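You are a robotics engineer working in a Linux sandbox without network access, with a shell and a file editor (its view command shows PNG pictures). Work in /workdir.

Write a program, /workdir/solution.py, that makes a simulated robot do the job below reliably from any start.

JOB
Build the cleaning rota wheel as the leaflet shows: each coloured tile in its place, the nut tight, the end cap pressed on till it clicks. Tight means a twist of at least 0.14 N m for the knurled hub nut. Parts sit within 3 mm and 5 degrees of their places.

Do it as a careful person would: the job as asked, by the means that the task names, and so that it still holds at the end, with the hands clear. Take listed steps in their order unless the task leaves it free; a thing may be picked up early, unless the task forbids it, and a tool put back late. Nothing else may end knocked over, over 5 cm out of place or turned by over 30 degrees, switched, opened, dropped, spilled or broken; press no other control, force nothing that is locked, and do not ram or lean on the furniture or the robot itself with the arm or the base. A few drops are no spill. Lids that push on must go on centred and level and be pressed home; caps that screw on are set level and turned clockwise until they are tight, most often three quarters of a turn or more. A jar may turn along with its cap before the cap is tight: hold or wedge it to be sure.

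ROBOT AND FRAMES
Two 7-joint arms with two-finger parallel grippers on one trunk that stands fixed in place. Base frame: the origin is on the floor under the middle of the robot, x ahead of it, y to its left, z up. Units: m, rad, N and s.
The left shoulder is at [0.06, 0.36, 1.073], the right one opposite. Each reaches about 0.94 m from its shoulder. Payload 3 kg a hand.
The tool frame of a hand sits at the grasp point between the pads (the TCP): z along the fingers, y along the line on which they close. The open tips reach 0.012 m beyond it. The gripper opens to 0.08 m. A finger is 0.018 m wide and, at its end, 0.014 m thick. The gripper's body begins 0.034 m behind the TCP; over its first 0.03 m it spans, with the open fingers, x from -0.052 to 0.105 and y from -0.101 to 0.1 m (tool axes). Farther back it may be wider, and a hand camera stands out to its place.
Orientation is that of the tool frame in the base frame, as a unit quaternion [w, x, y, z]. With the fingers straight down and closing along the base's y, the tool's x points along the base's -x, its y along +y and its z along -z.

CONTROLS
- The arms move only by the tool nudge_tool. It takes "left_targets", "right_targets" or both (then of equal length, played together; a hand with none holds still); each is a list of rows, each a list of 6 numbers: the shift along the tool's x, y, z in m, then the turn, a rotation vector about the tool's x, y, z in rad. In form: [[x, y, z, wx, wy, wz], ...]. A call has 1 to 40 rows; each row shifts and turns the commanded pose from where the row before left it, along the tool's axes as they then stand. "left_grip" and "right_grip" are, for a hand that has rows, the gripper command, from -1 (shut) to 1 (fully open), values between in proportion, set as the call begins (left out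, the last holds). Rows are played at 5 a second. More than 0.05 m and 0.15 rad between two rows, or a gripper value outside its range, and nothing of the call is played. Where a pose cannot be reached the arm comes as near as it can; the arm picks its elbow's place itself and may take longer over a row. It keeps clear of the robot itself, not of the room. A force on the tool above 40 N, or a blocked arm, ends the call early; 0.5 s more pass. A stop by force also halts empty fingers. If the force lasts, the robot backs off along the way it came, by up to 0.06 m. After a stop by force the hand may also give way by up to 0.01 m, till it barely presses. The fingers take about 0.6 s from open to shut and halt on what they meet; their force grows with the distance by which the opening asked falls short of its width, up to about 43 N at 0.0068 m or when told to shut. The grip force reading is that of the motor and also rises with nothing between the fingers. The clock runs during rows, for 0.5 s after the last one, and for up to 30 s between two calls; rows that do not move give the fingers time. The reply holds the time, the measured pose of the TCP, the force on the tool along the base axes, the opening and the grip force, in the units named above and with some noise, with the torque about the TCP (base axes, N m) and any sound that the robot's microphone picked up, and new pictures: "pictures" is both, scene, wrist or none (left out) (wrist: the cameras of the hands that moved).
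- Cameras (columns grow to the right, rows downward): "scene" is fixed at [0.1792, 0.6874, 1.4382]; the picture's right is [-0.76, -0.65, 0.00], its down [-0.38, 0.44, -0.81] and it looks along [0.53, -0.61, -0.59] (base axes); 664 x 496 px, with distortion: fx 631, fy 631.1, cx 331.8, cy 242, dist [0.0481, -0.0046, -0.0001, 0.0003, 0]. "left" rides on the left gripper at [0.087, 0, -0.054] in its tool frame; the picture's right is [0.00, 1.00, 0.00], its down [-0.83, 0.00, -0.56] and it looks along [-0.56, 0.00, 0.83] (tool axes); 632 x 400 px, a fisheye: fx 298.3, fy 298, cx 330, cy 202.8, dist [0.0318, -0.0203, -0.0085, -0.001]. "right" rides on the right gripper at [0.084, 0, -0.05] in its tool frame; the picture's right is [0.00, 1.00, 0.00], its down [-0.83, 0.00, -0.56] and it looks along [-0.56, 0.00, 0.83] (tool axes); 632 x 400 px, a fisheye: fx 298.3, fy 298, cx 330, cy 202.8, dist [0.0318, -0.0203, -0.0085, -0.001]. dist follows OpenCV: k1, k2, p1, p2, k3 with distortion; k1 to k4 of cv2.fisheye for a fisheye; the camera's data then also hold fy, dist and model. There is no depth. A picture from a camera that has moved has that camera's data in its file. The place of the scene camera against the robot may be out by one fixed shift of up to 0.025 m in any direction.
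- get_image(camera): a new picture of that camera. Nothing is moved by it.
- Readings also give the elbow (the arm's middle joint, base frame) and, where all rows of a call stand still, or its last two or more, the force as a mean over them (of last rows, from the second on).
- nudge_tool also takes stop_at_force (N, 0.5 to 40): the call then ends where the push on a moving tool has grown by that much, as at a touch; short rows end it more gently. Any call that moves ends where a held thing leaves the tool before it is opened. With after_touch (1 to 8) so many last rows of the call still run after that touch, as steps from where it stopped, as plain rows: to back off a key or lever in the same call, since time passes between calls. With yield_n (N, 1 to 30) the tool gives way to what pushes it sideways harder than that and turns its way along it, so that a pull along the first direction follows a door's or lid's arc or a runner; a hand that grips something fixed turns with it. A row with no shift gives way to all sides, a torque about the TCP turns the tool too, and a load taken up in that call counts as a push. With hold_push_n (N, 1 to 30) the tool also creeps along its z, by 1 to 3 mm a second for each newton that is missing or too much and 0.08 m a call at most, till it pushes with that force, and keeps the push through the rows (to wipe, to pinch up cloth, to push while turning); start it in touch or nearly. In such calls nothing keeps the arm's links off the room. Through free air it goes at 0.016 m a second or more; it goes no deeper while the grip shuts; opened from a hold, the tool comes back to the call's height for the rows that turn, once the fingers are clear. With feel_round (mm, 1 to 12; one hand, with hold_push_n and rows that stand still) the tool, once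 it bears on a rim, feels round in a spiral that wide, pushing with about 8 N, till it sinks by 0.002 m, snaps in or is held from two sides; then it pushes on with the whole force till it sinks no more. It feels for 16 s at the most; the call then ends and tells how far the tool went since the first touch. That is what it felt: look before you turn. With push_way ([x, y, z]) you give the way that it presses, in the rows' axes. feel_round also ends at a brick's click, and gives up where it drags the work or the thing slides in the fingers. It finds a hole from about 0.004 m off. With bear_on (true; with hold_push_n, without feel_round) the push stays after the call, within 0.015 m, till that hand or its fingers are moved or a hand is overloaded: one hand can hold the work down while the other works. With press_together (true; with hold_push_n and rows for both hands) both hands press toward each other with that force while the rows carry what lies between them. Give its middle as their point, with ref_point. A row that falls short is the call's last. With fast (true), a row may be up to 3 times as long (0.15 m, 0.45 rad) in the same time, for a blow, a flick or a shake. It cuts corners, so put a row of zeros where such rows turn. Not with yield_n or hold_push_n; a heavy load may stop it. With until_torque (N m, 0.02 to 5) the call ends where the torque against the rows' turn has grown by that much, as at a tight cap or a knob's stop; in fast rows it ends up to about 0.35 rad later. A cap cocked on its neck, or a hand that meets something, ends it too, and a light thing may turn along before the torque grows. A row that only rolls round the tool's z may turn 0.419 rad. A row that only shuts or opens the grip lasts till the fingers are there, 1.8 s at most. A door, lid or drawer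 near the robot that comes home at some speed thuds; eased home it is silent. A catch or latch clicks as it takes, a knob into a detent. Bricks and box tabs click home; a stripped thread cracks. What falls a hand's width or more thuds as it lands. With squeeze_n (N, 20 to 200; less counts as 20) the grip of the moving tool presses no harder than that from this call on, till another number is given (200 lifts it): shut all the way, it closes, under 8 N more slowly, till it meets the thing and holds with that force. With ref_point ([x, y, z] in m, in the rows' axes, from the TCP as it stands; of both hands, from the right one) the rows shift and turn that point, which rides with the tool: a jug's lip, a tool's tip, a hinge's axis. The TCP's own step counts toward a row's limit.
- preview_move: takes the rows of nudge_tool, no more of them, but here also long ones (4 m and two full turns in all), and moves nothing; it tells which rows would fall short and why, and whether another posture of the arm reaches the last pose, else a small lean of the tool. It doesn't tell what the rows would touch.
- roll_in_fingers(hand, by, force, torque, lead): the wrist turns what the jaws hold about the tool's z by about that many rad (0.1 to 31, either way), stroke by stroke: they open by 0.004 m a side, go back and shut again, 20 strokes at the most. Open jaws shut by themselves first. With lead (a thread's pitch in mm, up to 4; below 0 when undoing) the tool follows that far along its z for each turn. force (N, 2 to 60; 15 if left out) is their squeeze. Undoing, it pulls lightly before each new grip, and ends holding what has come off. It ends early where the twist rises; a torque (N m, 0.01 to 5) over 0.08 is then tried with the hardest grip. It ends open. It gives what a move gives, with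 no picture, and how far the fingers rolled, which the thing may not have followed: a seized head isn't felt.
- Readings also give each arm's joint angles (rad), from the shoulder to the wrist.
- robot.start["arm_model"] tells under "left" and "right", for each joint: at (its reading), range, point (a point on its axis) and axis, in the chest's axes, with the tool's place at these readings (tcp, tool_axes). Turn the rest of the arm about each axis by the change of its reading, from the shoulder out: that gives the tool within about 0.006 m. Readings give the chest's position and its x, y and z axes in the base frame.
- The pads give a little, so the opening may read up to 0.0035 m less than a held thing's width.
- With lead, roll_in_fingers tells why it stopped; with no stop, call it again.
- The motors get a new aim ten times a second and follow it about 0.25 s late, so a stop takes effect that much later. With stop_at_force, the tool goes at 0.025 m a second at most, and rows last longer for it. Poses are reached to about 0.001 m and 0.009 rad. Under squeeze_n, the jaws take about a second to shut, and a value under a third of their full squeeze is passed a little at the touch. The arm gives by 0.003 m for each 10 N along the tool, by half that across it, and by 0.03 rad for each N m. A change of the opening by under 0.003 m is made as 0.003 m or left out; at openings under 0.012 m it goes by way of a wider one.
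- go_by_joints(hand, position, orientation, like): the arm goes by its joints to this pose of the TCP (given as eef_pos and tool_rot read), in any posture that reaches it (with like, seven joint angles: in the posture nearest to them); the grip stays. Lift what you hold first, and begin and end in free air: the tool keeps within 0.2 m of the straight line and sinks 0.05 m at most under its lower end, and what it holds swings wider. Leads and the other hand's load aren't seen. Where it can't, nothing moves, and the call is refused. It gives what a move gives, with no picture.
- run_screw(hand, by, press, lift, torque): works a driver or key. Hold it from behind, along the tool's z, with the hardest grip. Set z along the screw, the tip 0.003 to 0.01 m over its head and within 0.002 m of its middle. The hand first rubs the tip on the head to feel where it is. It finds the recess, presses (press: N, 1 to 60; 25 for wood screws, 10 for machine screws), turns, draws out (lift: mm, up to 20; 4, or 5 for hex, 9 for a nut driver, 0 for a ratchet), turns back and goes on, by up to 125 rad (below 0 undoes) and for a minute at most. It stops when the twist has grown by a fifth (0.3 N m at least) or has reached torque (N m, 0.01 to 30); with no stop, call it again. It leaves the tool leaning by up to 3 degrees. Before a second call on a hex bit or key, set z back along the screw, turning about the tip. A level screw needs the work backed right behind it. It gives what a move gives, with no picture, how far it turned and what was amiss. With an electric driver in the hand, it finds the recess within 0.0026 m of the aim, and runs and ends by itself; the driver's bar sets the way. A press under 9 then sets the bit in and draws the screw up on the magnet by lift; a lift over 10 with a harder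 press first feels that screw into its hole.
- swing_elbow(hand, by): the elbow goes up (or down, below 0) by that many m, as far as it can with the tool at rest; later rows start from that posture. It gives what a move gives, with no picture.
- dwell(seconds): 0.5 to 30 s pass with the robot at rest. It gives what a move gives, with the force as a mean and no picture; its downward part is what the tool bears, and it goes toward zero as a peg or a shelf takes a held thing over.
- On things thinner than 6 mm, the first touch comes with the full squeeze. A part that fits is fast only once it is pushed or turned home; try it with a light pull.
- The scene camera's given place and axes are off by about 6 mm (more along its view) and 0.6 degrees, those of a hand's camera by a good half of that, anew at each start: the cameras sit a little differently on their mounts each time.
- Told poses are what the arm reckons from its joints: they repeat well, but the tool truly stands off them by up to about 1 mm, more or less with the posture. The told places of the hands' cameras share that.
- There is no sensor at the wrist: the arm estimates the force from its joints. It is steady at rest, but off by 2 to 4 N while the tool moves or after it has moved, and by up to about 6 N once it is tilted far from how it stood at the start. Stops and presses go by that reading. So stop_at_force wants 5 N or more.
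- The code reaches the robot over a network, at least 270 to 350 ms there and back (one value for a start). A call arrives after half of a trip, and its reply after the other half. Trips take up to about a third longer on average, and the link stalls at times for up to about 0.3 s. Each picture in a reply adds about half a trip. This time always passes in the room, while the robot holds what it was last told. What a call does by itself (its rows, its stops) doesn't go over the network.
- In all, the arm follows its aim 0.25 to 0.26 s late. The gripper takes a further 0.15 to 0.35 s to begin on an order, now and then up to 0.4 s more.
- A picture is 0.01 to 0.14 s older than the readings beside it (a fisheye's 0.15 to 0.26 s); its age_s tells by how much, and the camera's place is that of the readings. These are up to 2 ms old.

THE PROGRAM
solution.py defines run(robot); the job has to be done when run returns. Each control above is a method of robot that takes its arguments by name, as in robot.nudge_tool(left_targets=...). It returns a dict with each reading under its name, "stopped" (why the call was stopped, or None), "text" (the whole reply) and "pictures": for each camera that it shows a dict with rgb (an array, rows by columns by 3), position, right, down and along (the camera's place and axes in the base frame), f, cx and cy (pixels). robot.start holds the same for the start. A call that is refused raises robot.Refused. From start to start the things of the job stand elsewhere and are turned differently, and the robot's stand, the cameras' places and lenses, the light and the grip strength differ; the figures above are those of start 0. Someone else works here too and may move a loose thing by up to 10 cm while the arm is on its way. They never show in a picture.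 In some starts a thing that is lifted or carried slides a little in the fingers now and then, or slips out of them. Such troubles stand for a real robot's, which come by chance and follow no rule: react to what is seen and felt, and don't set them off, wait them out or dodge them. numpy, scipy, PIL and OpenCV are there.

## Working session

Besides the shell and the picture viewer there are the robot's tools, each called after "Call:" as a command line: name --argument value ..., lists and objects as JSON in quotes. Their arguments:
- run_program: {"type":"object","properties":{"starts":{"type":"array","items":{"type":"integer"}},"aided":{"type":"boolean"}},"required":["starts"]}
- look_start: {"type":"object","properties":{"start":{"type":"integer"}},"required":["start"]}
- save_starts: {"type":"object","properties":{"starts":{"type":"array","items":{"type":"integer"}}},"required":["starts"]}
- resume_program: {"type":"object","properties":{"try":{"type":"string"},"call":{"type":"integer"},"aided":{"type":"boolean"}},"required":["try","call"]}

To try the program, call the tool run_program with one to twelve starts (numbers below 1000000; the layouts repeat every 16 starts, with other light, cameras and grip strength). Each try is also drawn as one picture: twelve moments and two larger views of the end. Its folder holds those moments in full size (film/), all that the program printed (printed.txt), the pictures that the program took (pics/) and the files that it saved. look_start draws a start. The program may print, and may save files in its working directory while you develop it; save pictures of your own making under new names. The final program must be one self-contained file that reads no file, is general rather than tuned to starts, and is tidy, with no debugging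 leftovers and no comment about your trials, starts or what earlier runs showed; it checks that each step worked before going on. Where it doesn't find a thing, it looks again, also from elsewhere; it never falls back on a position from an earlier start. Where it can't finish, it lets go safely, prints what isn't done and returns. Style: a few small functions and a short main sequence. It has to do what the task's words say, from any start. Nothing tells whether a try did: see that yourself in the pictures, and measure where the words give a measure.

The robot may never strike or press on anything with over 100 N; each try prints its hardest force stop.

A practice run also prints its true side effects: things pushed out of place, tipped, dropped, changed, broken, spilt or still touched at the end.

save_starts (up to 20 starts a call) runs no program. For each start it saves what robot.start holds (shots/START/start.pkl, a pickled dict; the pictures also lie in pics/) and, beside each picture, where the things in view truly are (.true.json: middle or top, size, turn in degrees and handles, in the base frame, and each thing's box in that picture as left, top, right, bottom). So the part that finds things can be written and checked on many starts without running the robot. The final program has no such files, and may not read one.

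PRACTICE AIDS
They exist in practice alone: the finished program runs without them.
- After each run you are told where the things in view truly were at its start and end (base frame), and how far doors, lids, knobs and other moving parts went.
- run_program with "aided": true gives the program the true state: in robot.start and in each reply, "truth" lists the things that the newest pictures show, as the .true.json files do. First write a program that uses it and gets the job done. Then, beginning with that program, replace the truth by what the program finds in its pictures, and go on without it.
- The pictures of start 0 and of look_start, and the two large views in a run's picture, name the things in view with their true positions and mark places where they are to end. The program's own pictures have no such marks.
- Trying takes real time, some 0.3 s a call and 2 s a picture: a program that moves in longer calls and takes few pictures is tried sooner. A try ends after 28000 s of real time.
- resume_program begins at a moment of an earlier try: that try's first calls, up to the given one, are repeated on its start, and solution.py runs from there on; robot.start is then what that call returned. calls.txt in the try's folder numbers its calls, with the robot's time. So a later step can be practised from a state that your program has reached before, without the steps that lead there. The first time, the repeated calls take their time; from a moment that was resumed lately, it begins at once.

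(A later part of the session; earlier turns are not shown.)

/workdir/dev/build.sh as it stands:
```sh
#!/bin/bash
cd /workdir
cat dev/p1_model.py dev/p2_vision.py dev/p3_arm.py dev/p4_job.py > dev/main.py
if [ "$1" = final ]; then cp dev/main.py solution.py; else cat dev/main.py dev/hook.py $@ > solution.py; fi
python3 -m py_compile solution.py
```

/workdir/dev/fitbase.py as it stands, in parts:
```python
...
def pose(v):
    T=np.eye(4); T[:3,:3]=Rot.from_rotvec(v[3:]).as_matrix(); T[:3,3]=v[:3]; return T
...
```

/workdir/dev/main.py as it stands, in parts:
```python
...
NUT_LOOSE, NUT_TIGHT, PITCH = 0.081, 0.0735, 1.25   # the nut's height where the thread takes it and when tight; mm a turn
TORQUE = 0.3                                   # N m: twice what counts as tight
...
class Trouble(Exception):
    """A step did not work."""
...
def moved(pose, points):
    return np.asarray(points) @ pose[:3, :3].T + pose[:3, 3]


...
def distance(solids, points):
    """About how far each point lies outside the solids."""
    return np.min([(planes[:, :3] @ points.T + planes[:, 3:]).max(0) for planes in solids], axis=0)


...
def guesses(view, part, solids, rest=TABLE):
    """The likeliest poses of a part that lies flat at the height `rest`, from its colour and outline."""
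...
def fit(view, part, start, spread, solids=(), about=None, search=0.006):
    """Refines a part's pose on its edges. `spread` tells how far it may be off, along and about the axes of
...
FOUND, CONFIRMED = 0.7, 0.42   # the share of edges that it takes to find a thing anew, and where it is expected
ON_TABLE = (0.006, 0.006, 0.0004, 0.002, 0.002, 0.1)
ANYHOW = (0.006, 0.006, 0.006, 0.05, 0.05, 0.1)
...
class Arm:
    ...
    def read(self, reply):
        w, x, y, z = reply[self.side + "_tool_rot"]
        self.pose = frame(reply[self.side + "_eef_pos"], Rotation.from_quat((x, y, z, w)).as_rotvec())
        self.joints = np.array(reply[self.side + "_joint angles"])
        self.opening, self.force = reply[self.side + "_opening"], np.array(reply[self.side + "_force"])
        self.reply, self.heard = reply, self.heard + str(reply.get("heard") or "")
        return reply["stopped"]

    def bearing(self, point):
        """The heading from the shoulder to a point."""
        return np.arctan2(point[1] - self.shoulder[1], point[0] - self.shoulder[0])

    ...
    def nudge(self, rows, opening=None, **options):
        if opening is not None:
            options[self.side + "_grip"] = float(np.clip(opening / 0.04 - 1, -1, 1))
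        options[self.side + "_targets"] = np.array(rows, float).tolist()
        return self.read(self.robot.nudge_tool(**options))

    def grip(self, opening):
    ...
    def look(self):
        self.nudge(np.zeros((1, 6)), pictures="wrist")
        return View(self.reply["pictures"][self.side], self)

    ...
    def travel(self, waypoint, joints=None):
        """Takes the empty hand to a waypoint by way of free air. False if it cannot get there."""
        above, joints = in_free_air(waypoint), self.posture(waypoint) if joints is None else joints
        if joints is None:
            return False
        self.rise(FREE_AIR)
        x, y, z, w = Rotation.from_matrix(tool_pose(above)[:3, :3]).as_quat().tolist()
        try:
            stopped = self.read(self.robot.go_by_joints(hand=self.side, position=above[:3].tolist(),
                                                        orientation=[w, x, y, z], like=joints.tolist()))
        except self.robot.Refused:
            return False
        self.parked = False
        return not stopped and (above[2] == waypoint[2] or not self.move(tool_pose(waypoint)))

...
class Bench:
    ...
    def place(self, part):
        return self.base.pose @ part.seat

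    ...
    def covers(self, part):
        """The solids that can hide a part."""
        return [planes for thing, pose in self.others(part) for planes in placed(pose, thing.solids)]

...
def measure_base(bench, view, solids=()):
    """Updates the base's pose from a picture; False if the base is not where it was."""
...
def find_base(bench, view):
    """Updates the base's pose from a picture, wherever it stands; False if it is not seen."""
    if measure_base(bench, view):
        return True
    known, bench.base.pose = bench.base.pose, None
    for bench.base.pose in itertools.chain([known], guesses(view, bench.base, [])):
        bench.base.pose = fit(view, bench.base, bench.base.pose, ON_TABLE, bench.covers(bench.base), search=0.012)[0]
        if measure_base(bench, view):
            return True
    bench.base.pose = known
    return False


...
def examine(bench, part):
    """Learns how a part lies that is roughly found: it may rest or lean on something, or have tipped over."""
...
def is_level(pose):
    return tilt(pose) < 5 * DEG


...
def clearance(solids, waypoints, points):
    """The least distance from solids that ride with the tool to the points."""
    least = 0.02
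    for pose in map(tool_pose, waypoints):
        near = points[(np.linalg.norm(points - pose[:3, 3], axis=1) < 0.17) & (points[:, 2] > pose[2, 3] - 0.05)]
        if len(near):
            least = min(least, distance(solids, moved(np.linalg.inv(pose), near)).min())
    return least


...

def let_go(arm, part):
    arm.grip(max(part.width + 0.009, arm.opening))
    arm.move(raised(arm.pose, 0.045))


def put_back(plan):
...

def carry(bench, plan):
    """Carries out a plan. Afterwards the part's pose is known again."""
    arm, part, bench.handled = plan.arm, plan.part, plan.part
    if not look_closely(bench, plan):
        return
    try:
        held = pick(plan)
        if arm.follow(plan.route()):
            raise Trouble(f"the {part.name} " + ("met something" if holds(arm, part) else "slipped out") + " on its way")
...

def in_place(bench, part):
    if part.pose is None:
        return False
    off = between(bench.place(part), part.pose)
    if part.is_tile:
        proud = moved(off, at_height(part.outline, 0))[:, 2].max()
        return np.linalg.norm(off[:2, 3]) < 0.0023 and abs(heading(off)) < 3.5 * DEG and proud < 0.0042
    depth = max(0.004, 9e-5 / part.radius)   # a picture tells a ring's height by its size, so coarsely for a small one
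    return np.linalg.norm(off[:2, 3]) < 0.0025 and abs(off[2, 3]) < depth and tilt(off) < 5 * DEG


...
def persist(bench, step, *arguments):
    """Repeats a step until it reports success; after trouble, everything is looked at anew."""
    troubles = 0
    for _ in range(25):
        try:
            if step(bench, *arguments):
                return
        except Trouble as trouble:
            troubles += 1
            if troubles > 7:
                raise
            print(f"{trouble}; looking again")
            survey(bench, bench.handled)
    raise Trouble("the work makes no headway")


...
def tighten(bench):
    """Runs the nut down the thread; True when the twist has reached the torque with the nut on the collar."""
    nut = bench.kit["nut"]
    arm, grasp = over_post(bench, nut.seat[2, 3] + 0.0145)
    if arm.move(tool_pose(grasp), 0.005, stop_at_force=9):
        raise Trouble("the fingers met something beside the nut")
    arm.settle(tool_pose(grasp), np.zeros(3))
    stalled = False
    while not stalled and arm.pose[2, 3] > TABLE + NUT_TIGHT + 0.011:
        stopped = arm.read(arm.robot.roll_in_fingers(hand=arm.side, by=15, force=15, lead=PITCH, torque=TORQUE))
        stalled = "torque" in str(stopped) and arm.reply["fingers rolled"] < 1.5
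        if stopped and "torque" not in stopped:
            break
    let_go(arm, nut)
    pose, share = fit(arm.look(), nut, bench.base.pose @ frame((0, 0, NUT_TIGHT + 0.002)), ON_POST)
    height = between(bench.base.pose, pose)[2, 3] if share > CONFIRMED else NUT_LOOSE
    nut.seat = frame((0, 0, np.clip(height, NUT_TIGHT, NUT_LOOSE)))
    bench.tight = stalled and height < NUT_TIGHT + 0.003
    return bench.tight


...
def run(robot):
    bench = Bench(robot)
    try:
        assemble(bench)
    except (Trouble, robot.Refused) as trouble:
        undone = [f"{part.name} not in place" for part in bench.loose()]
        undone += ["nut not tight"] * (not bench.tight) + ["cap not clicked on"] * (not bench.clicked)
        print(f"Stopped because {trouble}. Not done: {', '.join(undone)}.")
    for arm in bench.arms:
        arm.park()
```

Call:
run_program --starts '[8,1]' --aided true

```text
start 8: the program ran to its end; ended at 872 s after 350 calls; force stops 0; side effects: none; picture: runs/026_start8/film.png
truly, at the start (base frame, m): rota base middle [0.76, 0.057, 0.79], turned -98.0 degrees; red chore tile middle [0.773, 0.282, 0.748], turned -97.0 degrees; yellow chore tile middle [0.586, 0.314, 0.748], turned -95.0 degrees; blue chore tile middle [0.676, -0.193, 0.748], turned -89.0 degrees; orange chore tile middle [0.744, -0.173, 0.748], turned -93.0 degrees; green chore tile middle [0.669, 0.298, 0.748], turned -92.0 degrees; purple chore tile middle [0.569, -0.182, 0.748], turned -80.0 degrees; spacer bush middle [0.824, -0.143, 0.749], turned -99.0 degrees; room number wheel middle [0.812, 0.425, 0.749], turned -90.0 degrees; week disc middle [0.828, -0.235, 0.746], turned -81.0 degrees; brass collar middle [0.856, 0.255, 0.745],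 turned -103.0 degrees; knurled hub nut middle [0.756, -0.311, 0.748], turned -102.0 degrees; end cap middle [0.706, -0.291, 0.748], turned -111.0 degrees
truly, at the end (base frame, m): rota base middle [0.76, 0.057, 0.79], turned -98.0 degrees; red chore tile middle [0.773, 0.282, 0.748], turned -97.0 degrees; yellow chore tile middle [0.586, 0.314, 0.748], turned -95.0 degrees; blue chore tile middle [0.676, -0.193, 0.748], turned -89.0 degrees; orange chore tile middle [0.591, -0.339, 0.748], turned -90.0 degrees; green chore tile middle [0.669, 0.298, 0.748], turned -92.0 degrees; purple chore tile middle [0.569, -0.182, 0.748], turned -80.0 degrees; spacer bush middle [0.67, -0.341, 0.749], turned -102.0 degrees; room number wheel middle [0.812, 0.425, 0.749], turned -90.0 degrees; week disc middle [0.763, -0.218, 0.746], turned -81.0 degrees; brass collar middle [0.856, 0.255, 0.745], turned -103.0 degrees; knurled hub nut middle [0.756, -0.311, 0.748], turned -102.0 degrees; end cap middle [0.706, -0.291, 0.748], turned -111.0 degrees
no hand can get at the week disc; looking again
no hand can get at the week disc; looking again
no hand can get at the week disc; looking again
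no hand can get at the week disc; looking again
no hand can get at the week disc; looking again
no hand can get at the week disc; looking again
no hand can get at the week disc; looking again
Stopped because no hand can get at the week disc. Not done: blue tile not in place, yellow tile not in place, red tile not in place, purple tile not in place, green tile not in place, orange tile not in place, spacer bush not in place, room number wheel not in place, week disc not in place, brass collar not in place, hub nut not in place, end cap not in place, nut not tight, cap not clicked on.

start 1: the program ran to its end; ended at 1084 s after 439 calls; force stops 0; side effects: none; picture: runs/026_start1/film.png
truly, at the start (base frame, m): rota base middle [0.689, 0.061, 0.79], turned -96.0 degrees; red chore tile middle [0.764, 0.313, 0.748], turned -93.0 degrees; yellow chore tile middle [0.587, 0.285, 0.748], turned -92.0 degrees; blue chore tile middle [0.687, -0.173, 0.748], turned -102.0 degrees; orange chore tile middle [0.772, -0.168, 0.748], turned -75.0 degrees; green chore tile middle [0.696, 0.31, 0.748], turned -89.0 degrees; purple chore tile middle [0.582, -0.167, 0.748], turned -71.0 degrees; spacer bush middle [0.845, -0.134, 0.749], turned -98.0 degrees; room number wheel middle [0.902, 0.369, 0.749], turned -72.0 degrees; week disc middle [0.823, -0.286, 0.746], turned -108.0 degrees; brass collar middle [0.866, 0.107, 0.745], turned -105.0 degrees; knurled hub nut middle [0.733, -0.29, 0.748], turned -117.0 degrees; end cap middle [0.618, -0.334, 0.748], turned -109.0 degrees
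truly, at the end (base frame, m): rota base middle [0.689, 0.061, 0.79], turned -96.0 degrees; red chore tile middle [0.764, 0.313, 0.748], turned -93.0 degrees; yellow chore tile middle [0.587, 0.285, 0.748], turned -92.0 degrees; blue chore tile middle [0.687, -0.173, 0.748], turned -102.0 degrees; orange chore tile middle [0.772, -0.168, 0.748], turned -75.0 degrees; green chore tile middle [0.696, 0.31, 0.748], turned -89.0 degrees; purple chore tile middle [0.582, -0.167, 0.748], turned -71.0 degrees; spacer bush middle [0.845, -0.134, 0.749], turned -98.0 degrees; room number wheel middle [0.902, 0.369, 0.749], turned -72.0 degrees; week disc middle [0.697, -0.314, 0.746], turned 125.0 degrees; brass collar middle [0.866, 0.107, 0.745], turned -105.0 degrees; knurled hub nut middle [0.547, -0.259, 0.748], turned -121.0 degrees; end cap middle [0.618, -0.334, 0.748], turned -109.0 degrees
the week disc is not where it was put; looking again
the week disc slipped out on its way; looking again
the week disc is not where it was put; looking again
the week disc slipped out on its way; looking again
```

```bash
cd /workdir; grep -v "fit#\|  \. " runs/026_start1/log.txt | grep -v "< survey\|^\[[0-9]*\] > " | cut -c1-250
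```

```text
[18] < calibrate [-0.77 -0.3  -7.11] r[ 0.05  0.14 -0.07] base [701.31  60.44 739.98] r[ 0.  0. -6.] cpu 0.8
[41] < calibrate [-2.52  2.74 -0.41] r[-0.32  0.33 -0.14] base [700.29  61.36 739.7 ] r[ 0.    0.   -5.69] cpu 0.9
[44]    print 0.061
[47] === LIE True
[66] < free_pose middle [ 822.88 -286.22  748.65] tilt 6 toward -22 h -20 TRUE [([0.823, -0.286, 0.746], 0, -108.0)] match 0.81 views 5 cpu 1.4
[66]    print 0.095
[66]    print 0.088
[66] < examine middle [ 823.18 -285.87  746.  ] tilt 180 toward 135 h -20 TRUE [([0.823, -0.286, 0.746], 0, -108.0)] cpu 2.0
[66] < plan_aside None cpu 1.0
[66] < way_out [-84.85 -84.85   0.  ] cpu 0.1
[72] < drag <class 'NoneType'> cpu 0.3
[76]    print 0.061
[102] < free_pose middle [ 849.61 -229.52  750.91] tilt 14 toward 59 h -18 TRUE [([0.85, -0.229, 0.746], 0, -106.0)] match 0.84 views 5 cpu 1.5
[102]    print 0.099
[102]    print 0.087
[102] < examine middle [ 850.06 -229.18  746.  ] tilt 180 toward 119 h -18 TRUE [([0.85, -0.229, 0.746], 0, -106.0)] cpu 2.1
[102] < plan_aside None cpu 1.0
[102] < way_out [-35.   -60.62   0.  ] cpu 0.0
[109] < drag <class 'NoneType'> cpu 0.2
[113]    print 0.066
[139] < free_pose middle [ 815.47 -287.32  748.89] tilt 8 toward 15 h -19 TRUE [([0.815, -0.287, 0.746], 0, -106.0)] match 0.82 views 5 cpu 1.1
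[139]    print 0.085
[139]    print 0.085
[139] < examine middle [ 815.66 -287.04  746.  ] tilt 179 toward 61 h -17 TRUE [([0.815, -0.287, 0.746], 0, -106.0)] cpu 1.6
[139] < plan_aside None cpu 0.9
[139] < way_out [-84.85 -84.85   0.  ] cpu 0.1
[146] < drag <class 'NoneType'> cpu 0.3
[150]    print 0.056
[172] < free_pose middle [ 730.36 -371.01  749.82] tilt 11 toward -82 h -18 TRUE [([0.731, -0.371, 0.746], 0, -106.0)] match 0.82 views 4 cpu 1.3
[172]    print 0.094
[172]    print 0.104
[172] < examine middle [ 730.63 -370.66  746.  ] tilt 179 toward -75 h -17 TRUE [([0.731, -0.371, 0.746], 0, -106.0)] cpu 1.8
[172] < plan_aside None cpu 0.9
[172] < way_out [-30.   0.   0.] cpu 0.0
[179] < drag <class 'NoneType'> cpu 0.2
[183]    print 0.054
[205] < free_pose middle [ 701.69 -370.45  750.34] tilt 12 toward -24 h -19 TRUE [([0.702, -0.37, 0.746], 0, -107.0)] match 0.82 views 4 cpu 1.0
[205]    print 0.093
[205]    print 0.104
[205] < examine middle [ 701.94 -370.06  746.  ] tilt 179 toward -61 h -17 TRUE [([0.702, -0.37, 0.746], 0, -107.0)] cpu 1.4
[205] < plan_aside None cpu 0.8
[205] < way_out [0. 0. 0.] cpu 0.0
[205] < plan_aside right take [ 0.73 -0.29  0.76] aim 15->12 lean 15->15 roll 0 back 0.002 open 0.048 lift 0.04 seating False goal [ 0.55 -0.26] cost 0.5 q [-0.05  0.49  0.16  1.93 -0.06  0.47 -3.28] cpu 0.6
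[218] < make_way <class 'NoneType'> cpu 0.7
[218] < plan_aside right take [ 0.7  -0.38  0.76] aim -120->-120 lean -27->63 roll 0 back 0.011 open 0.071 lift 0.07 seating False goal [ 0.68 -0.34] cost 6.2 q [-0.11  0.42  0.02  1.99  0.73  0.65 -1.71] cpu 1.3
[230] PRINT the week disc is not where it was put; looking again
[249] < rough_pose middle [ 676. -348.  746.] tilt 0 toward 0 h 0 TRUE [([0.674, -0.343, 0.766], 90, -30.0)] cpu 12.4
[264] < free_pose middle [ 674.23 -342.83  762.  ] tilt 92 toward -120 h -32 TRUE [([0.674, -0.343, 0.766], 90, -30.0)] match 0.58 views 4 cpu 2.2
[264]    print 0.004
[264]    print 0.005
[264] < examine middle [ 674.58 -342.93  767.14] tilt 91 toward -120 h -31 TRUE [([0.674, -0.343, 0.766], 90, -30.0)] cpu 2.8
[264] < plan_aside right take [ 0.67 -0.35  0.78] aim -129->9 lean -39->30 roll -10 back 0.009 open 0.071 lift 0.04 seating False goal [ 0.72 -0.26] cost 5.1 q [-0.19  0.34  0.1   2.07  1.01  0.77 -1.82] cpu 0.4
[297] < free_pose middle [ 719.53 -258.61  749.74] tilt 11 toward -10 h 143 TRUE [([0.719, -0.258, 0.746], 180, -179.0)] match 0.91 views 5 cpu 1.3
[297]    print 0.0
[297]    print 0.0
[297] < examine middle [ 719.52 -257.9   746.  ] tilt 0 toward -30 h 151 TRUE [([0.719, -0.258, 0.746], 180, -179.0)] cpu 1.9
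[298] === DONE middle [ 719.52 -257.9   746.  ] tilt 0 toward -30 h 151 TRUE [([0.719, -0.258, 0.746], 180, -179.0)]
[298] === LIE False
[318] < free_pose middle [ 719.37 -258.46  749.35] tilt 10 toward 11 h 151 TRUE [([0.719, -0.258, 0.746], 180, -179.0)] match 0.91 views 5 cpu 1.3
[318]    print 0.0
[318]    print 0.0
[318] < examine middle [ 719.53 -257.92  746.  ] tilt 180 toward -133 h 132 TRUE [([0.719, -0.258, 0.746], 180, -179.0)] cpu 1.8
[318] < plan_aside right take [ 0.71 -0.27  0.76] aim -120->-120 lean -30->60 roll 0 back 0.011 open 0.071 lift 0.07 seating False goal [ 0.68 -0.34] cost 2.5 q [ 0.06  0.46  0.04  1.95  0.82  0.56 -1.62] cpu 3.1
[328] < put_back <class 'NoneType'> cpu 0.0
[328] PRINT the week disc slipped out on its way; looking again
[332]    print 0.0
[354] < free_pose middle [ 718.54 -250.61  749.09] tilt 8 toward -34 h 0 TRUE [([0.719, -0.25, 0.746], 180, -175.0)] match 0.91 views 5 cpu 1.3
[354]    print 0.0
[354]    print 0.0
[354] < examine middle [ 718.64 -249.96  746.  ] tilt 179 toward 117 h 40 TRUE [([0.719, -0.25, 0.746], 180, -175.0)] cpu 1.9
[354] < plan_aside right take [ 0.71 -0.26  0.76] aim -120->-120 lean -30->60 roll 0 back 0.011 open 0.071 lift 0.07 seating False goal [ 0.68 -0.34] cost 3.1 q [ 0.08  0.46  0.04  1.96  0.82  0.56 -1.61] cpu 3.0
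[366] PRINT the week disc is not where it was put; looking again
[385] < rough_pose middle [ 674. -354.  746.] tilt 0 toward 0 h 0 TRUE [([0.677, -0.339, 0.766], 90, 150.0)] cpu 12.9
[400] < free_pose middle [ 678.64 -342.    761.98] tilt 85 toward -123 h -30 TRUE [([0.677, -0.339, 0.766], 90, 150.0)] match 0.53 views 4 cpu 2.6
[400]    print 0.094
[400]    print 0.097
[400] < examine middle [ 677.16 -338.7   767.13] tilt 90 toward -120 h -30 TRUE [([0.677, -0.339, 0.766], 90, 150.0)] cpu 3.1
[400] < plan_aside right take [ 0.67 -0.35  0.78] aim -128->-128 lean -40->30 roll -8 back 0.009 open 0.071 lift 0.04 seating False goal [ 0.72 -0.26] cost 3.7 q [-0.19  0.34  0.1   2.07  1.02  0.76 -1.84] cpu 0.4
[410] < put_back <class 'NoneType'> cpu 0.0
[410] PRINT the week disc slipped out on its way; looking again
[414]    print 0.055
[436] < free_pose middle [ 696.43 -314.01  748.68] tilt 7 toward 47 h 33 TRUE [([0.697, -0.314, 0.746], 0, 125.0)] match 0.81 views 5 cpu 1.4
[436]    print 0.082
[436]    print 0.083
[436] < examine middle [ 696.72 -313.7   746.  ] tilt 1 toward -160 h 34 TRUE [([0.697, -0.314, 0.746], 0, 125.0)] cpu 2.0
[437] === DONE middle [ 696.72 -313.7   746.  ] tilt 1 toward -160 h 34 TRUE [([0.697, -0.314, 0.746], 0, 125.0)]
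[439] END cpu 146.554388584
```

```bash
cd /workdir; grep -v "fit#\|  \. " runs/026_start8/log.txt | grep -v "< survey\|^\[[0-9]*\] > " | cut -c1-250 | head -50
```

```text
[18] < calibrate [-1.53  0.88 -3.88] r[-0.15 -0.3  -0.08] base [771.25  55.41 739.91] r[ 0.    0.   -8.46] cpu 0.7
[41] < calibrate [-0.87  0.18 -2.38] r[ 0.1  -0.01  0.15] base [772.07  54.42 739.88] r[ 0.    0.   -8.52] cpu 0.9
[44]    print 0.065
[47] === LIE True
[66] < free_pose middle [ 827.71 -235.76  747.29] tilt 2 toward -167 h 5 TRUE [([0.828, -0.235, 0.746], 0, -81.0)] match 0.84 views 5 cpu 1.6
[66]    print 0.103
[66]    print 0.096
[66] < examine middle [ 828.   -235.24  746.  ] tilt 179 toward -179 h 9 TRUE [([0.828, -0.235, 0.746], 0, -81.0)] cpu 2.2
[66] < plan_aside None cpu 1.0
[66] < way_out [-14.14 -14.14   0.  ] cpu 0.1
[73] < drag <class 'NoneType'> cpu 0.2
[77]    print 0.063
[103] < free_pose middle [ 813.56 -249.69  747.33] tilt 2 toward 79 h 5 TRUE [([0.814, -0.249, 0.746], 0, -81.0)] match 0.84 views 5 cpu 1.7
[103]    print 0.105
[103]    print 0.094
[103] < examine middle [ 813.86 -249.19  746.  ] tilt 179 toward -173 h 8 TRUE [([0.814, -0.249, 0.746], 0, -81.0)] cpu 2.3
[103] < plan_aside None cpu 1.0
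[103] < way_out [0. 0. 0.] cpu 0.1
[103] < plan_aside right take [ 0.74 -0.17  0.76] aim 87->90 lean 15->15 roll -0 back 0.000 open 0.055 lift 0.04 seating False goal [ 0.59 -0.34] cost 2.6 q [ 0.24  0.63 -0.02  1.59  0.35  0.88  1.62] cpu 0.8
[116] < make_way <class 'NoneType'> cpu 0.9
[116] < plan_aside None cpu 1.4
[116] < way_out [-51.96  30.     0.  ] cpu 0.1
[123] < drag <class 'NoneType'> cpu 0.3
[127]    print 0.067
[153] < free_pose middle [ 762.39 -219.17  747.55] tilt 1 toward 19 h 6 TRUE [([0.763, -0.218, 0.746], 0, -81.0)] match 0.83 views 5 cpu 1.5
[153]    print 0.094
[153]    print 0.094
[153] < examine middle [ 762.58 -218.65  746.  ] tilt 180 toward -25 h 9 TRUE [([0.763, -0.218, 0.746], 0, -81.0)] cpu 2.1
[153] < plan_aside None cpu 2.2
[153] < way_out [0. 0. 0.] cpu 0.1
[153] < plan_aside None cpu 0.3
[153] < plan_aside right take [ 0.82 -0.14  0.76] aim -30->-33 lean 30->30 roll -0 back 0.003 open 0.055 lift 0.04 seating False goal [ 0.67 -0.34] cost 0.4 q [ 0.57  0.83 -0.33  1.41 -0.29  0.62 -2.02] cpu 1.0
[166] < make_way <class 'NoneType'> cpu 1.4
[166] < plan_aside None cpu 2.2
[166] < way_out [0. 0. 0.] cpu 0.1
[166] < plan_aside None cpu 0.3
[166] PRINT no hand can get at the week disc; looking again
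[170]    print 0.06
[192] < free_pose middle [ 762.38 -219.17  748.09] tilt 4 toward -7 h 6 TRUE [([0.763, -0.218, 0.746], 0, -81.0)] match 0.83 views 5 cpu 1.4
[192]    print 0.098
[192]    print 0.091
[192] < examine middle [ 762.63 -218.61  746.  ] tilt 180 toward -12 h 9 TRUE [([0.763, -0.218, 0.746], 0, -81.0)] cpu 1.9
[192] < plan_aside None cpu 1.7
[192] < way_out [0. 0. 0.] cpu 0.0
[192] < plan_aside None cpu 0.3
[192] PRINT no hand can get at the week disc; looking again
[196]    print 0.057
[218] < free_pose middle [ 762.38 -218.87  748.13] tilt 5 toward 40 h 5 TRUE [([0.763, -0.218, 0.746], 0, -81.0)] match 0.84 views 5 cpu 1.3
[218]    print 0.102
[218]    print 0.093
```

```bash
cd /workdir; grep -v "fit#" runs/026_start1/log.txt | awk -F'[][]' '($2>=319&&$2<=329)||($2>=356&&$2<=366)||($2>=402&&$2<=411)||($2>=266&&$2<=276)' | cut -c1-300
```

```text
[266]   . go_by r 0  t=677.5 [0.6721, -0.3503, 0.9297] F [2.7, 3.8, 0.3] op 0.064 ('q', [-0.232, 0.342, 0.134, 2.073, 0.997, 0.766, -1.815]) 
[267]   . nudge r 5  t=679.5 [0.6719, -0.3497, 0.8288] F [2.6, 2.9, 1.4] op 0.064  
[268]   . nudge r 1 {'right_grip': 0.77} t=680.7 [0.6717, -0.3497, 0.8287] F [2.7, 2.9, 1.7] op 0.071  
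[269]   . nudge r 2  t=682.0 [0.672, -0.3495, 0.8016] F [2.9, 2.9, 0.2] op 0.071  
[270]   . nudge r 5 {'stop_at_force': 9} t=683.8 [0.6715, -0.3506, 0.7785] F [1.9, 2.5, 0.7] op 0.071  
[271]   . nudge r 1 {'right_grip': -1.0} t=685.9 [0.6715, -0.3506, 0.7796] F [1.3, 3.2, 2.9] op 0.0522  
[272]   . nudge r 40  t=694.8 [0.7092, -0.2611, 0.7962] F [1.4, 2.0, 1.0] op 0.0522  
[273]   . nudge r 3  t=696.3 [0.7092, -0.2619, 0.7868] F [2.3, 3.2, 1.7] op 0.0522  
[274]   . nudge r 6 {'stop_at_force': 7} t=698.7 [0.7087, -0.2615, 0.7589] F [2.5, 2.6, 2.6] op 0.0522  stopped in row 6 (right hand): the force on the tool changed by as much as was asked; the commanded pose now lies on the row's line, as far along as the tool got
[275]   . nudge r 1 {'right_grip': 0.595} t=700.2 [0.7087, -0.2614, 0.7589] F [2.4, 2.7, 1.9] op 0.0634  
[276]   . nudge r 2  t=701.5 [0.7081, -0.2614, 0.8034] F [0.7, 3.6, 0.3] op 0.0634  
[319]   . nudge r 1  t=785.9 [0.7195, -0.3205, 0.9295] F [2.0, 1.1, -0.3] op 0.0634  
[320]   . go_by r 0  t=788.1 [0.715, -0.2661, 0.9304] F [1.4, 3.5, 1.2] op 0.0634 ('q', [0.047, 0.415, 0.051, 1.958, 0.777, 0.59, -1.576]) 
[321]   . nudge r 5  t=789.9 [0.7141, -0.2662, 0.8073] F [3.0, 3.3, 1.6] op 0.0634  
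[322]   . nudge r 1 {'right_grip': 0.77} t=791.3 [0.7139, -0.2667, 0.8068] F [3.0, 2.9, 1.6] op 0.0704  
[323]   . nudge r 2  t=792.6 [0.7148, -0.2664, 0.7794] F [3.5, 4.1, 1.5] op 0.0704  
[324]   . nudge r 5 {'stop_at_force': 9} t=794.4 [0.7147, -0.2667, 0.7564] F [2.6, 4.2, 3.1] op 0.0704  
[325]   . nudge r 1 {'right_grip': -1.0} t=796.4 [0.7147, -0.2667, 0.7564] F [2.6, 4.2, 2.9] op 0.0522  
[326]   . nudge r 23  t=798.3 [0.7133, -0.2698, 0.8216] F [1.3, 2.2, 1.5] op 0.0  stopped in row 4 (right hand): the held thing left the tool; the commanded pose is now the measured one
[326] > put_back
[327]   . nudge r 1 {'right_grip': 0.595} t=800.1 [0.7134, -0.2698, 0.8217] F [1.4, 2.4, 1.5] op 0.064  
[328]   . nudge r 2  t=801.3 [0.7132, -0.2696, 0.8656] F [1.7, 3.6, -0.5] op 0.064  
[328] < put_back <class 'NoneType'> cpu 0.0
[328] PRINT the week disc slipped out on its way; looking again
[328] > survey week disc
[329]   . nudge r 3  t=802.7 [0.7124, -0.2703, 0.9307] F [2.8, 3.2, 0.8] op 0.064  
[356]   . go_by r 0  t=872.5 [0.7136, -0.2585, 0.93] F [1.2, 1.1, 0.4] op 0.064 ('q', [0.063, 0.415, 0.047, 1.962, 0.775, 0.583, -1.56]) 
[357]   . nudge r 5  t=874.5 [0.7139, -0.2582, 0.807] F [2.4, 2.9, -1.2] op 0.064  
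[358]   . nudge r 1 {'right_grip': 0.77} t=875.9 [0.7137, -0.258, 0.8071] F [2.3, 3.0, -1.0] op 0.071  
[359]   . nudge r 2  t=877.1 [0.7144, -0.2587, 0.7794] F [2.7, 1.6, 1.9] op 0.071  
[360]   . nudge r 5 {'stop_at_force': 9} t=879.0 [0.7137, -0.2584, 0.7564] F [1.6, 2.9, 2.3] op 0.071  
[361]   . nudge r 1 {'right_grip': -1.0} t=880.9 [0.7137, -0.2585, 0.7563] F [1.6, 2.9, 2.7] op 0.0522  
[362]   . nudge r 23  t=886.4 [0.6827, -0.331, 0.7863] F [0.3, -0.1, -1.5] op 0.0522  
[363]   . nudge r 7 {'stop_at_force': 7} t=888.1 [0.6828, -0.3311, 0.7757] F [0.7, -0.7, 0.3] op 0.0522  stopped in row 4 (right hand): the force on the tool changed by as much as was asked; the commanded pose now lies on the row's line, as far along as the tool got
[364]   . nudge r 1 {'right_grip': 0.595} t=889.4 [0.6828, -0.331, 0.7756] F [0.6, -0.6, 0.0] op 0.0634  
[365]   . nudge r 2  t=890.6 [0.6819, -0.3302, 0.8199] F [0.8, -2.2, -0.7] op 0.0634  
[366] PRINT the week disc is not where it was put; looking again
[366] > survey week disc
[402]   . go_by r 0  t=1000.5 [0.6748, -0.3453, 0.9305] F [0.8, 3.4, 0.4] op 0.0634 ('q', [-0.209, 0.342, 0.124, 2.07, 1.002, 0.754, -1.836]) 
[403]   . nudge r 5  t=1002.4 [0.6742, -0.3458, 0.8283] F [4.3, 3.9, 2.1] op 0.0634  
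[404]   . nudge r 1 {'right_grip': 0.77} t=1003.8 [0.6741, -0.3456, 0.8283] F [4.4, 3.8, 1.8] op 0.0704  
[405]   . nudge r 2  t=1005.0 [0.6742, -0.3452, 0.8003] F [3.5, 4.8, 0.9] op 0.0704  
[406]   . nudge r 5 {'stop_at_force': 9} t=1007.0 [0.6746, -0.3462, 0.7795] F [4.5, 3.5, 1.5] op 0.0704  
[407]   . nudge r 1 {'right_grip': -1.0} t=1009.1 [0.6745, -0.3455, 0.7795] F [3.5, 3.3, 1.0] op 0.0522  
[408]   . nudge r 19  t=1011.0 [0.6824, -0.3302, 0.8065] F [1.8, 1.6, 2.3] op 0.0  stopped in row 5 (right hand): the held thing left the tool; the commanded pose is now the measured one
[408] > put_back
[409]   . nudge r 1 {'right_grip': 0.595} t=1012.5 [0.6824, -0.3304, 0.8066] F [1.8, 1.4, 2.3] op 0.0637  
[410]   . nudge r 2  t=1013.7 [0.6824, -0.3301, 0.8514] F [1.7, 2.5, -1.1] op 0.0637  
[410] < put_back <class 'NoneType'> cpu 0.0
[410] PRINT the week disc slipped out on its way; looking again
[410] > survey week disc
[411]   . nudge r 4  t=1015.4 [0.682, -0.3303, 0.9292] F [1.8, 1.8, -1.1] op 0.0637  
```

```bash
cd /workdir; python3 - <<'EOF'
p='dev/p3_arm.py'; s=open(p).read()
s=s.replace('''    def bearing(self, point):''','''    def call(self, control, **arguments):
        """Uses one of the robot's controls. Returns why it stopped early, if it did."""
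        try:
            return self.read(getattr(self.robot, control)(**arguments))
        except self.robot.Refused as refusal:
            raise Trouble(f"the {self.side} arm refused a move ({refusal})") from None

    def bearing(self, point):''')
s=s.replace('''        return self.read(self.robot.nudge_tool(**options))
''','''        return self.call("nudge_tool", **options)
''')
s=s.replace('''            stopped = self.read(self.robot.go_by_joints(hand=self.side, position=above[:3].tolist(),
                                                        orientation=[w, x, y, z], like=joints.tolist()))
        except self.robot.Refused:
''','''            stopped = self.call("go_by_joints", hand=self.side, position=above[:3].tolist(),
                                orientation=[w, x, y, z], like=joints.tolist())
        except Trouble:
''')
open(p,'w').write(s)
p='dev/p4_job.py'; s=open(p).read()
s=s.replace('''arm.read(arm.robot.roll_in_fingers(hand=arm.side, by=15, force=15, lead=PITCH, torque=TORQUE))''','''arm.call("roll_in_fingers", hand=arm.side, by=15, force=15, lead=PITCH, torque=TORQUE)''')
s=s.replace("except (Trouble, robot.Refused) as trouble:","except Trouble as trouble:")
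s=s.replace('''        near = points[(np.linalg.norm(points - pose[:3, 3], axis=1) < 0.17) & (points[:, 2] > pose[2, 3] - 0.05)]
        if len(near):
            least = min(least, distance(solids, moved(np.linalg.inv(pose), near)).min())
''','''        close = points[(np.linalg.norm(points - pose[:3, 3], axis=1) < 0.17) & (points[:, 2] > pose[2, 3] - 0.05)]
        if len(close):
            least = min(least, distance(solids, moved(np.linalg.inv(pose), close)).min())
''')
old=s[s.index('    let_go(arm, part)\n    view = arm.look()'):s.index('def in_place')]
new='''    let_go(arm, part)
    check_put(bench, plan)


'''
s=s.replace(old,new)
s=s.replace('''def carry(bench, plan):''','''def check_put(bench, plan):
    """Looks how a part lies that has been let go."""
    view, part = plan.arm.look(), plan.part
    if plan.seating:
        part.pose = bench.place(part)
        measure_base(bench, view)
    expected = bench.place(part) if plan.seating else plan.goal
    part.pose, share = fit(view, part, expected, ANYHOW if plan.seating else ON_TABLE, bench.covers(part))
    if share < CONFIRMED:
        raise Trouble(f"the {part.name} is not where it was put")
    if not plan.seating:
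        part.stopovers.append(part.pose)
    if not is_level(plan.start):
        examine(bench, part)


def carry(bench, plan):''')
s=s.replace('''    known, bench.base.pose = bench.base.pose, None
    for bench.base.pose in itertools.chain([known], guesses(view, bench.base, [])):
        bench.base.pose = fit(view, bench.base, bench.base.pose, ON_TABLE, bench.covers(bench.base), search=0.012)[0]
        if measure_base(bench, view):
            return True
    bench.base.pose = known
    return False
''','''    base, known = bench.base, bench.base.pose
    for guess in itertools.chain([known], guesses(view, base, [])):
        base.pose = guess   # the parts that are in place go with it
        base.pose = fit(view, base, guess, ON_TABLE, bench.covers(base), search=0.012)[0]
        if measure_base(bench, view):
            return True
    base.pose = known
    return False
''')
open(p,'w').write(s)
EOF
dev/build.sh; python3 -m pyflakes dev/main.py 2>&1 | head; awk 'length>124' dev/main.py | cut -c1-60; sed -n '/^def check_put/,/^def in_place/p' dev/main.py; timeout 500 python3 dev/t_sim.py 0 14
```

```text
python3.13: No module named pyflakes
def check_put(bench, plan):
    """Looks how a part lies that has been let go."""
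    view, part = plan.arm.look(), plan.part
    if plan.seating:
        part.pose = bench.place(part)
        measure_base(bench, view)
    expected = bench.place(part) if plan.seating else plan.goal
    part.pose, share = fit(view, part, expected, ANYHOW if plan.seating else ON_TABLE, bench.covers(part))
    if share < CONFIRMED:
        raise Trouble(f"the {part.name} is not where it was put")
    if not plan.seating:
        part.stopovers.append(part.pose)
    if not is_level(plan.start):
        examine(bench, part)


def carry(bench, plan):
    """Carries out a plan. Afterwards the part's pose is known again."""
    arm, part, bench.handled = plan.arm, plan.part, plan.part
    if not look_closely(bench, plan):
        return
    try:
        held = pick(plan)
        if arm.follow(plan.route()):
            raise Trouble(f"the {part.name} " + ("met something" if holds(arm, part) else "slipped out") + " on its way")
        if plan.seating:
            goal = insert(bench, plan, held)
            if not part.is_tile:
                lower_ring(bench, plan, goal)
        elif holds(arm, part):
            arm.move(tool_pose(plan.put), 0.005, stop_at_force=7)
    except Trouble:
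        put_back(plan)
        raise
    let_go(arm, part)
    check_put(bench, plan)


def in_place(bench, part):
0 L13 wheel drop at [130. 208.   0.] tilt 0 ok seat:room(0) 1 1s
1 L7 spacer drop at [ 133. -189.   -0.] tilt 0 ok seat:spacer(0) 1 1s
2 L13 purple drop at [ -53. -244.    0.] tilt 0 ok seat:purple(1) 1 2s
3 L12 yellow moved at [-147.  177.    0.] tilt 0 ok aside:yellow(3) seat:yellow(0) 2 2s
4 L11 cap drop at [ 23. -38.  37.] tilt 0 ok seat:end(1) 1 1s
5 L10 collar drop at [ 56. 147.   0.] tilt 0 ok seat:brass(3) 1 5s
6 L7 spacer drop at [ 0. 26. 14.] tilt 0 ok seat:spacer(5) 1 5s
7 L15 wheel drop at [-31. 120.  26.] tilt 16 ok aside:room(0) seat:room(0) 2 11s
8 L11 purple drop at [-137.  -66.   18.] tilt 20 ok aside:purple(0) seat:purple(1) 2 5s
9 L6 nut drop at [  70. -355.    0.] tilt 0 ok seat:hub(0) 1 1s
10 L12 cap moved at [-113. -301.    0.] tilt 0 ok seat:end(0) 1 1s
11 L2 yellow drop at [-23. 373.   0.] tilt 0 ok seat:yellow(1) 1 2s
12 L9 purple drop at [-70. 181.  -0.] tilt 0 ok seat:purple(0) 1 2s
13 L14 nut drop at [  28. -316.    0.] tilt 0 ok seat:hub(0) 1 1s
```

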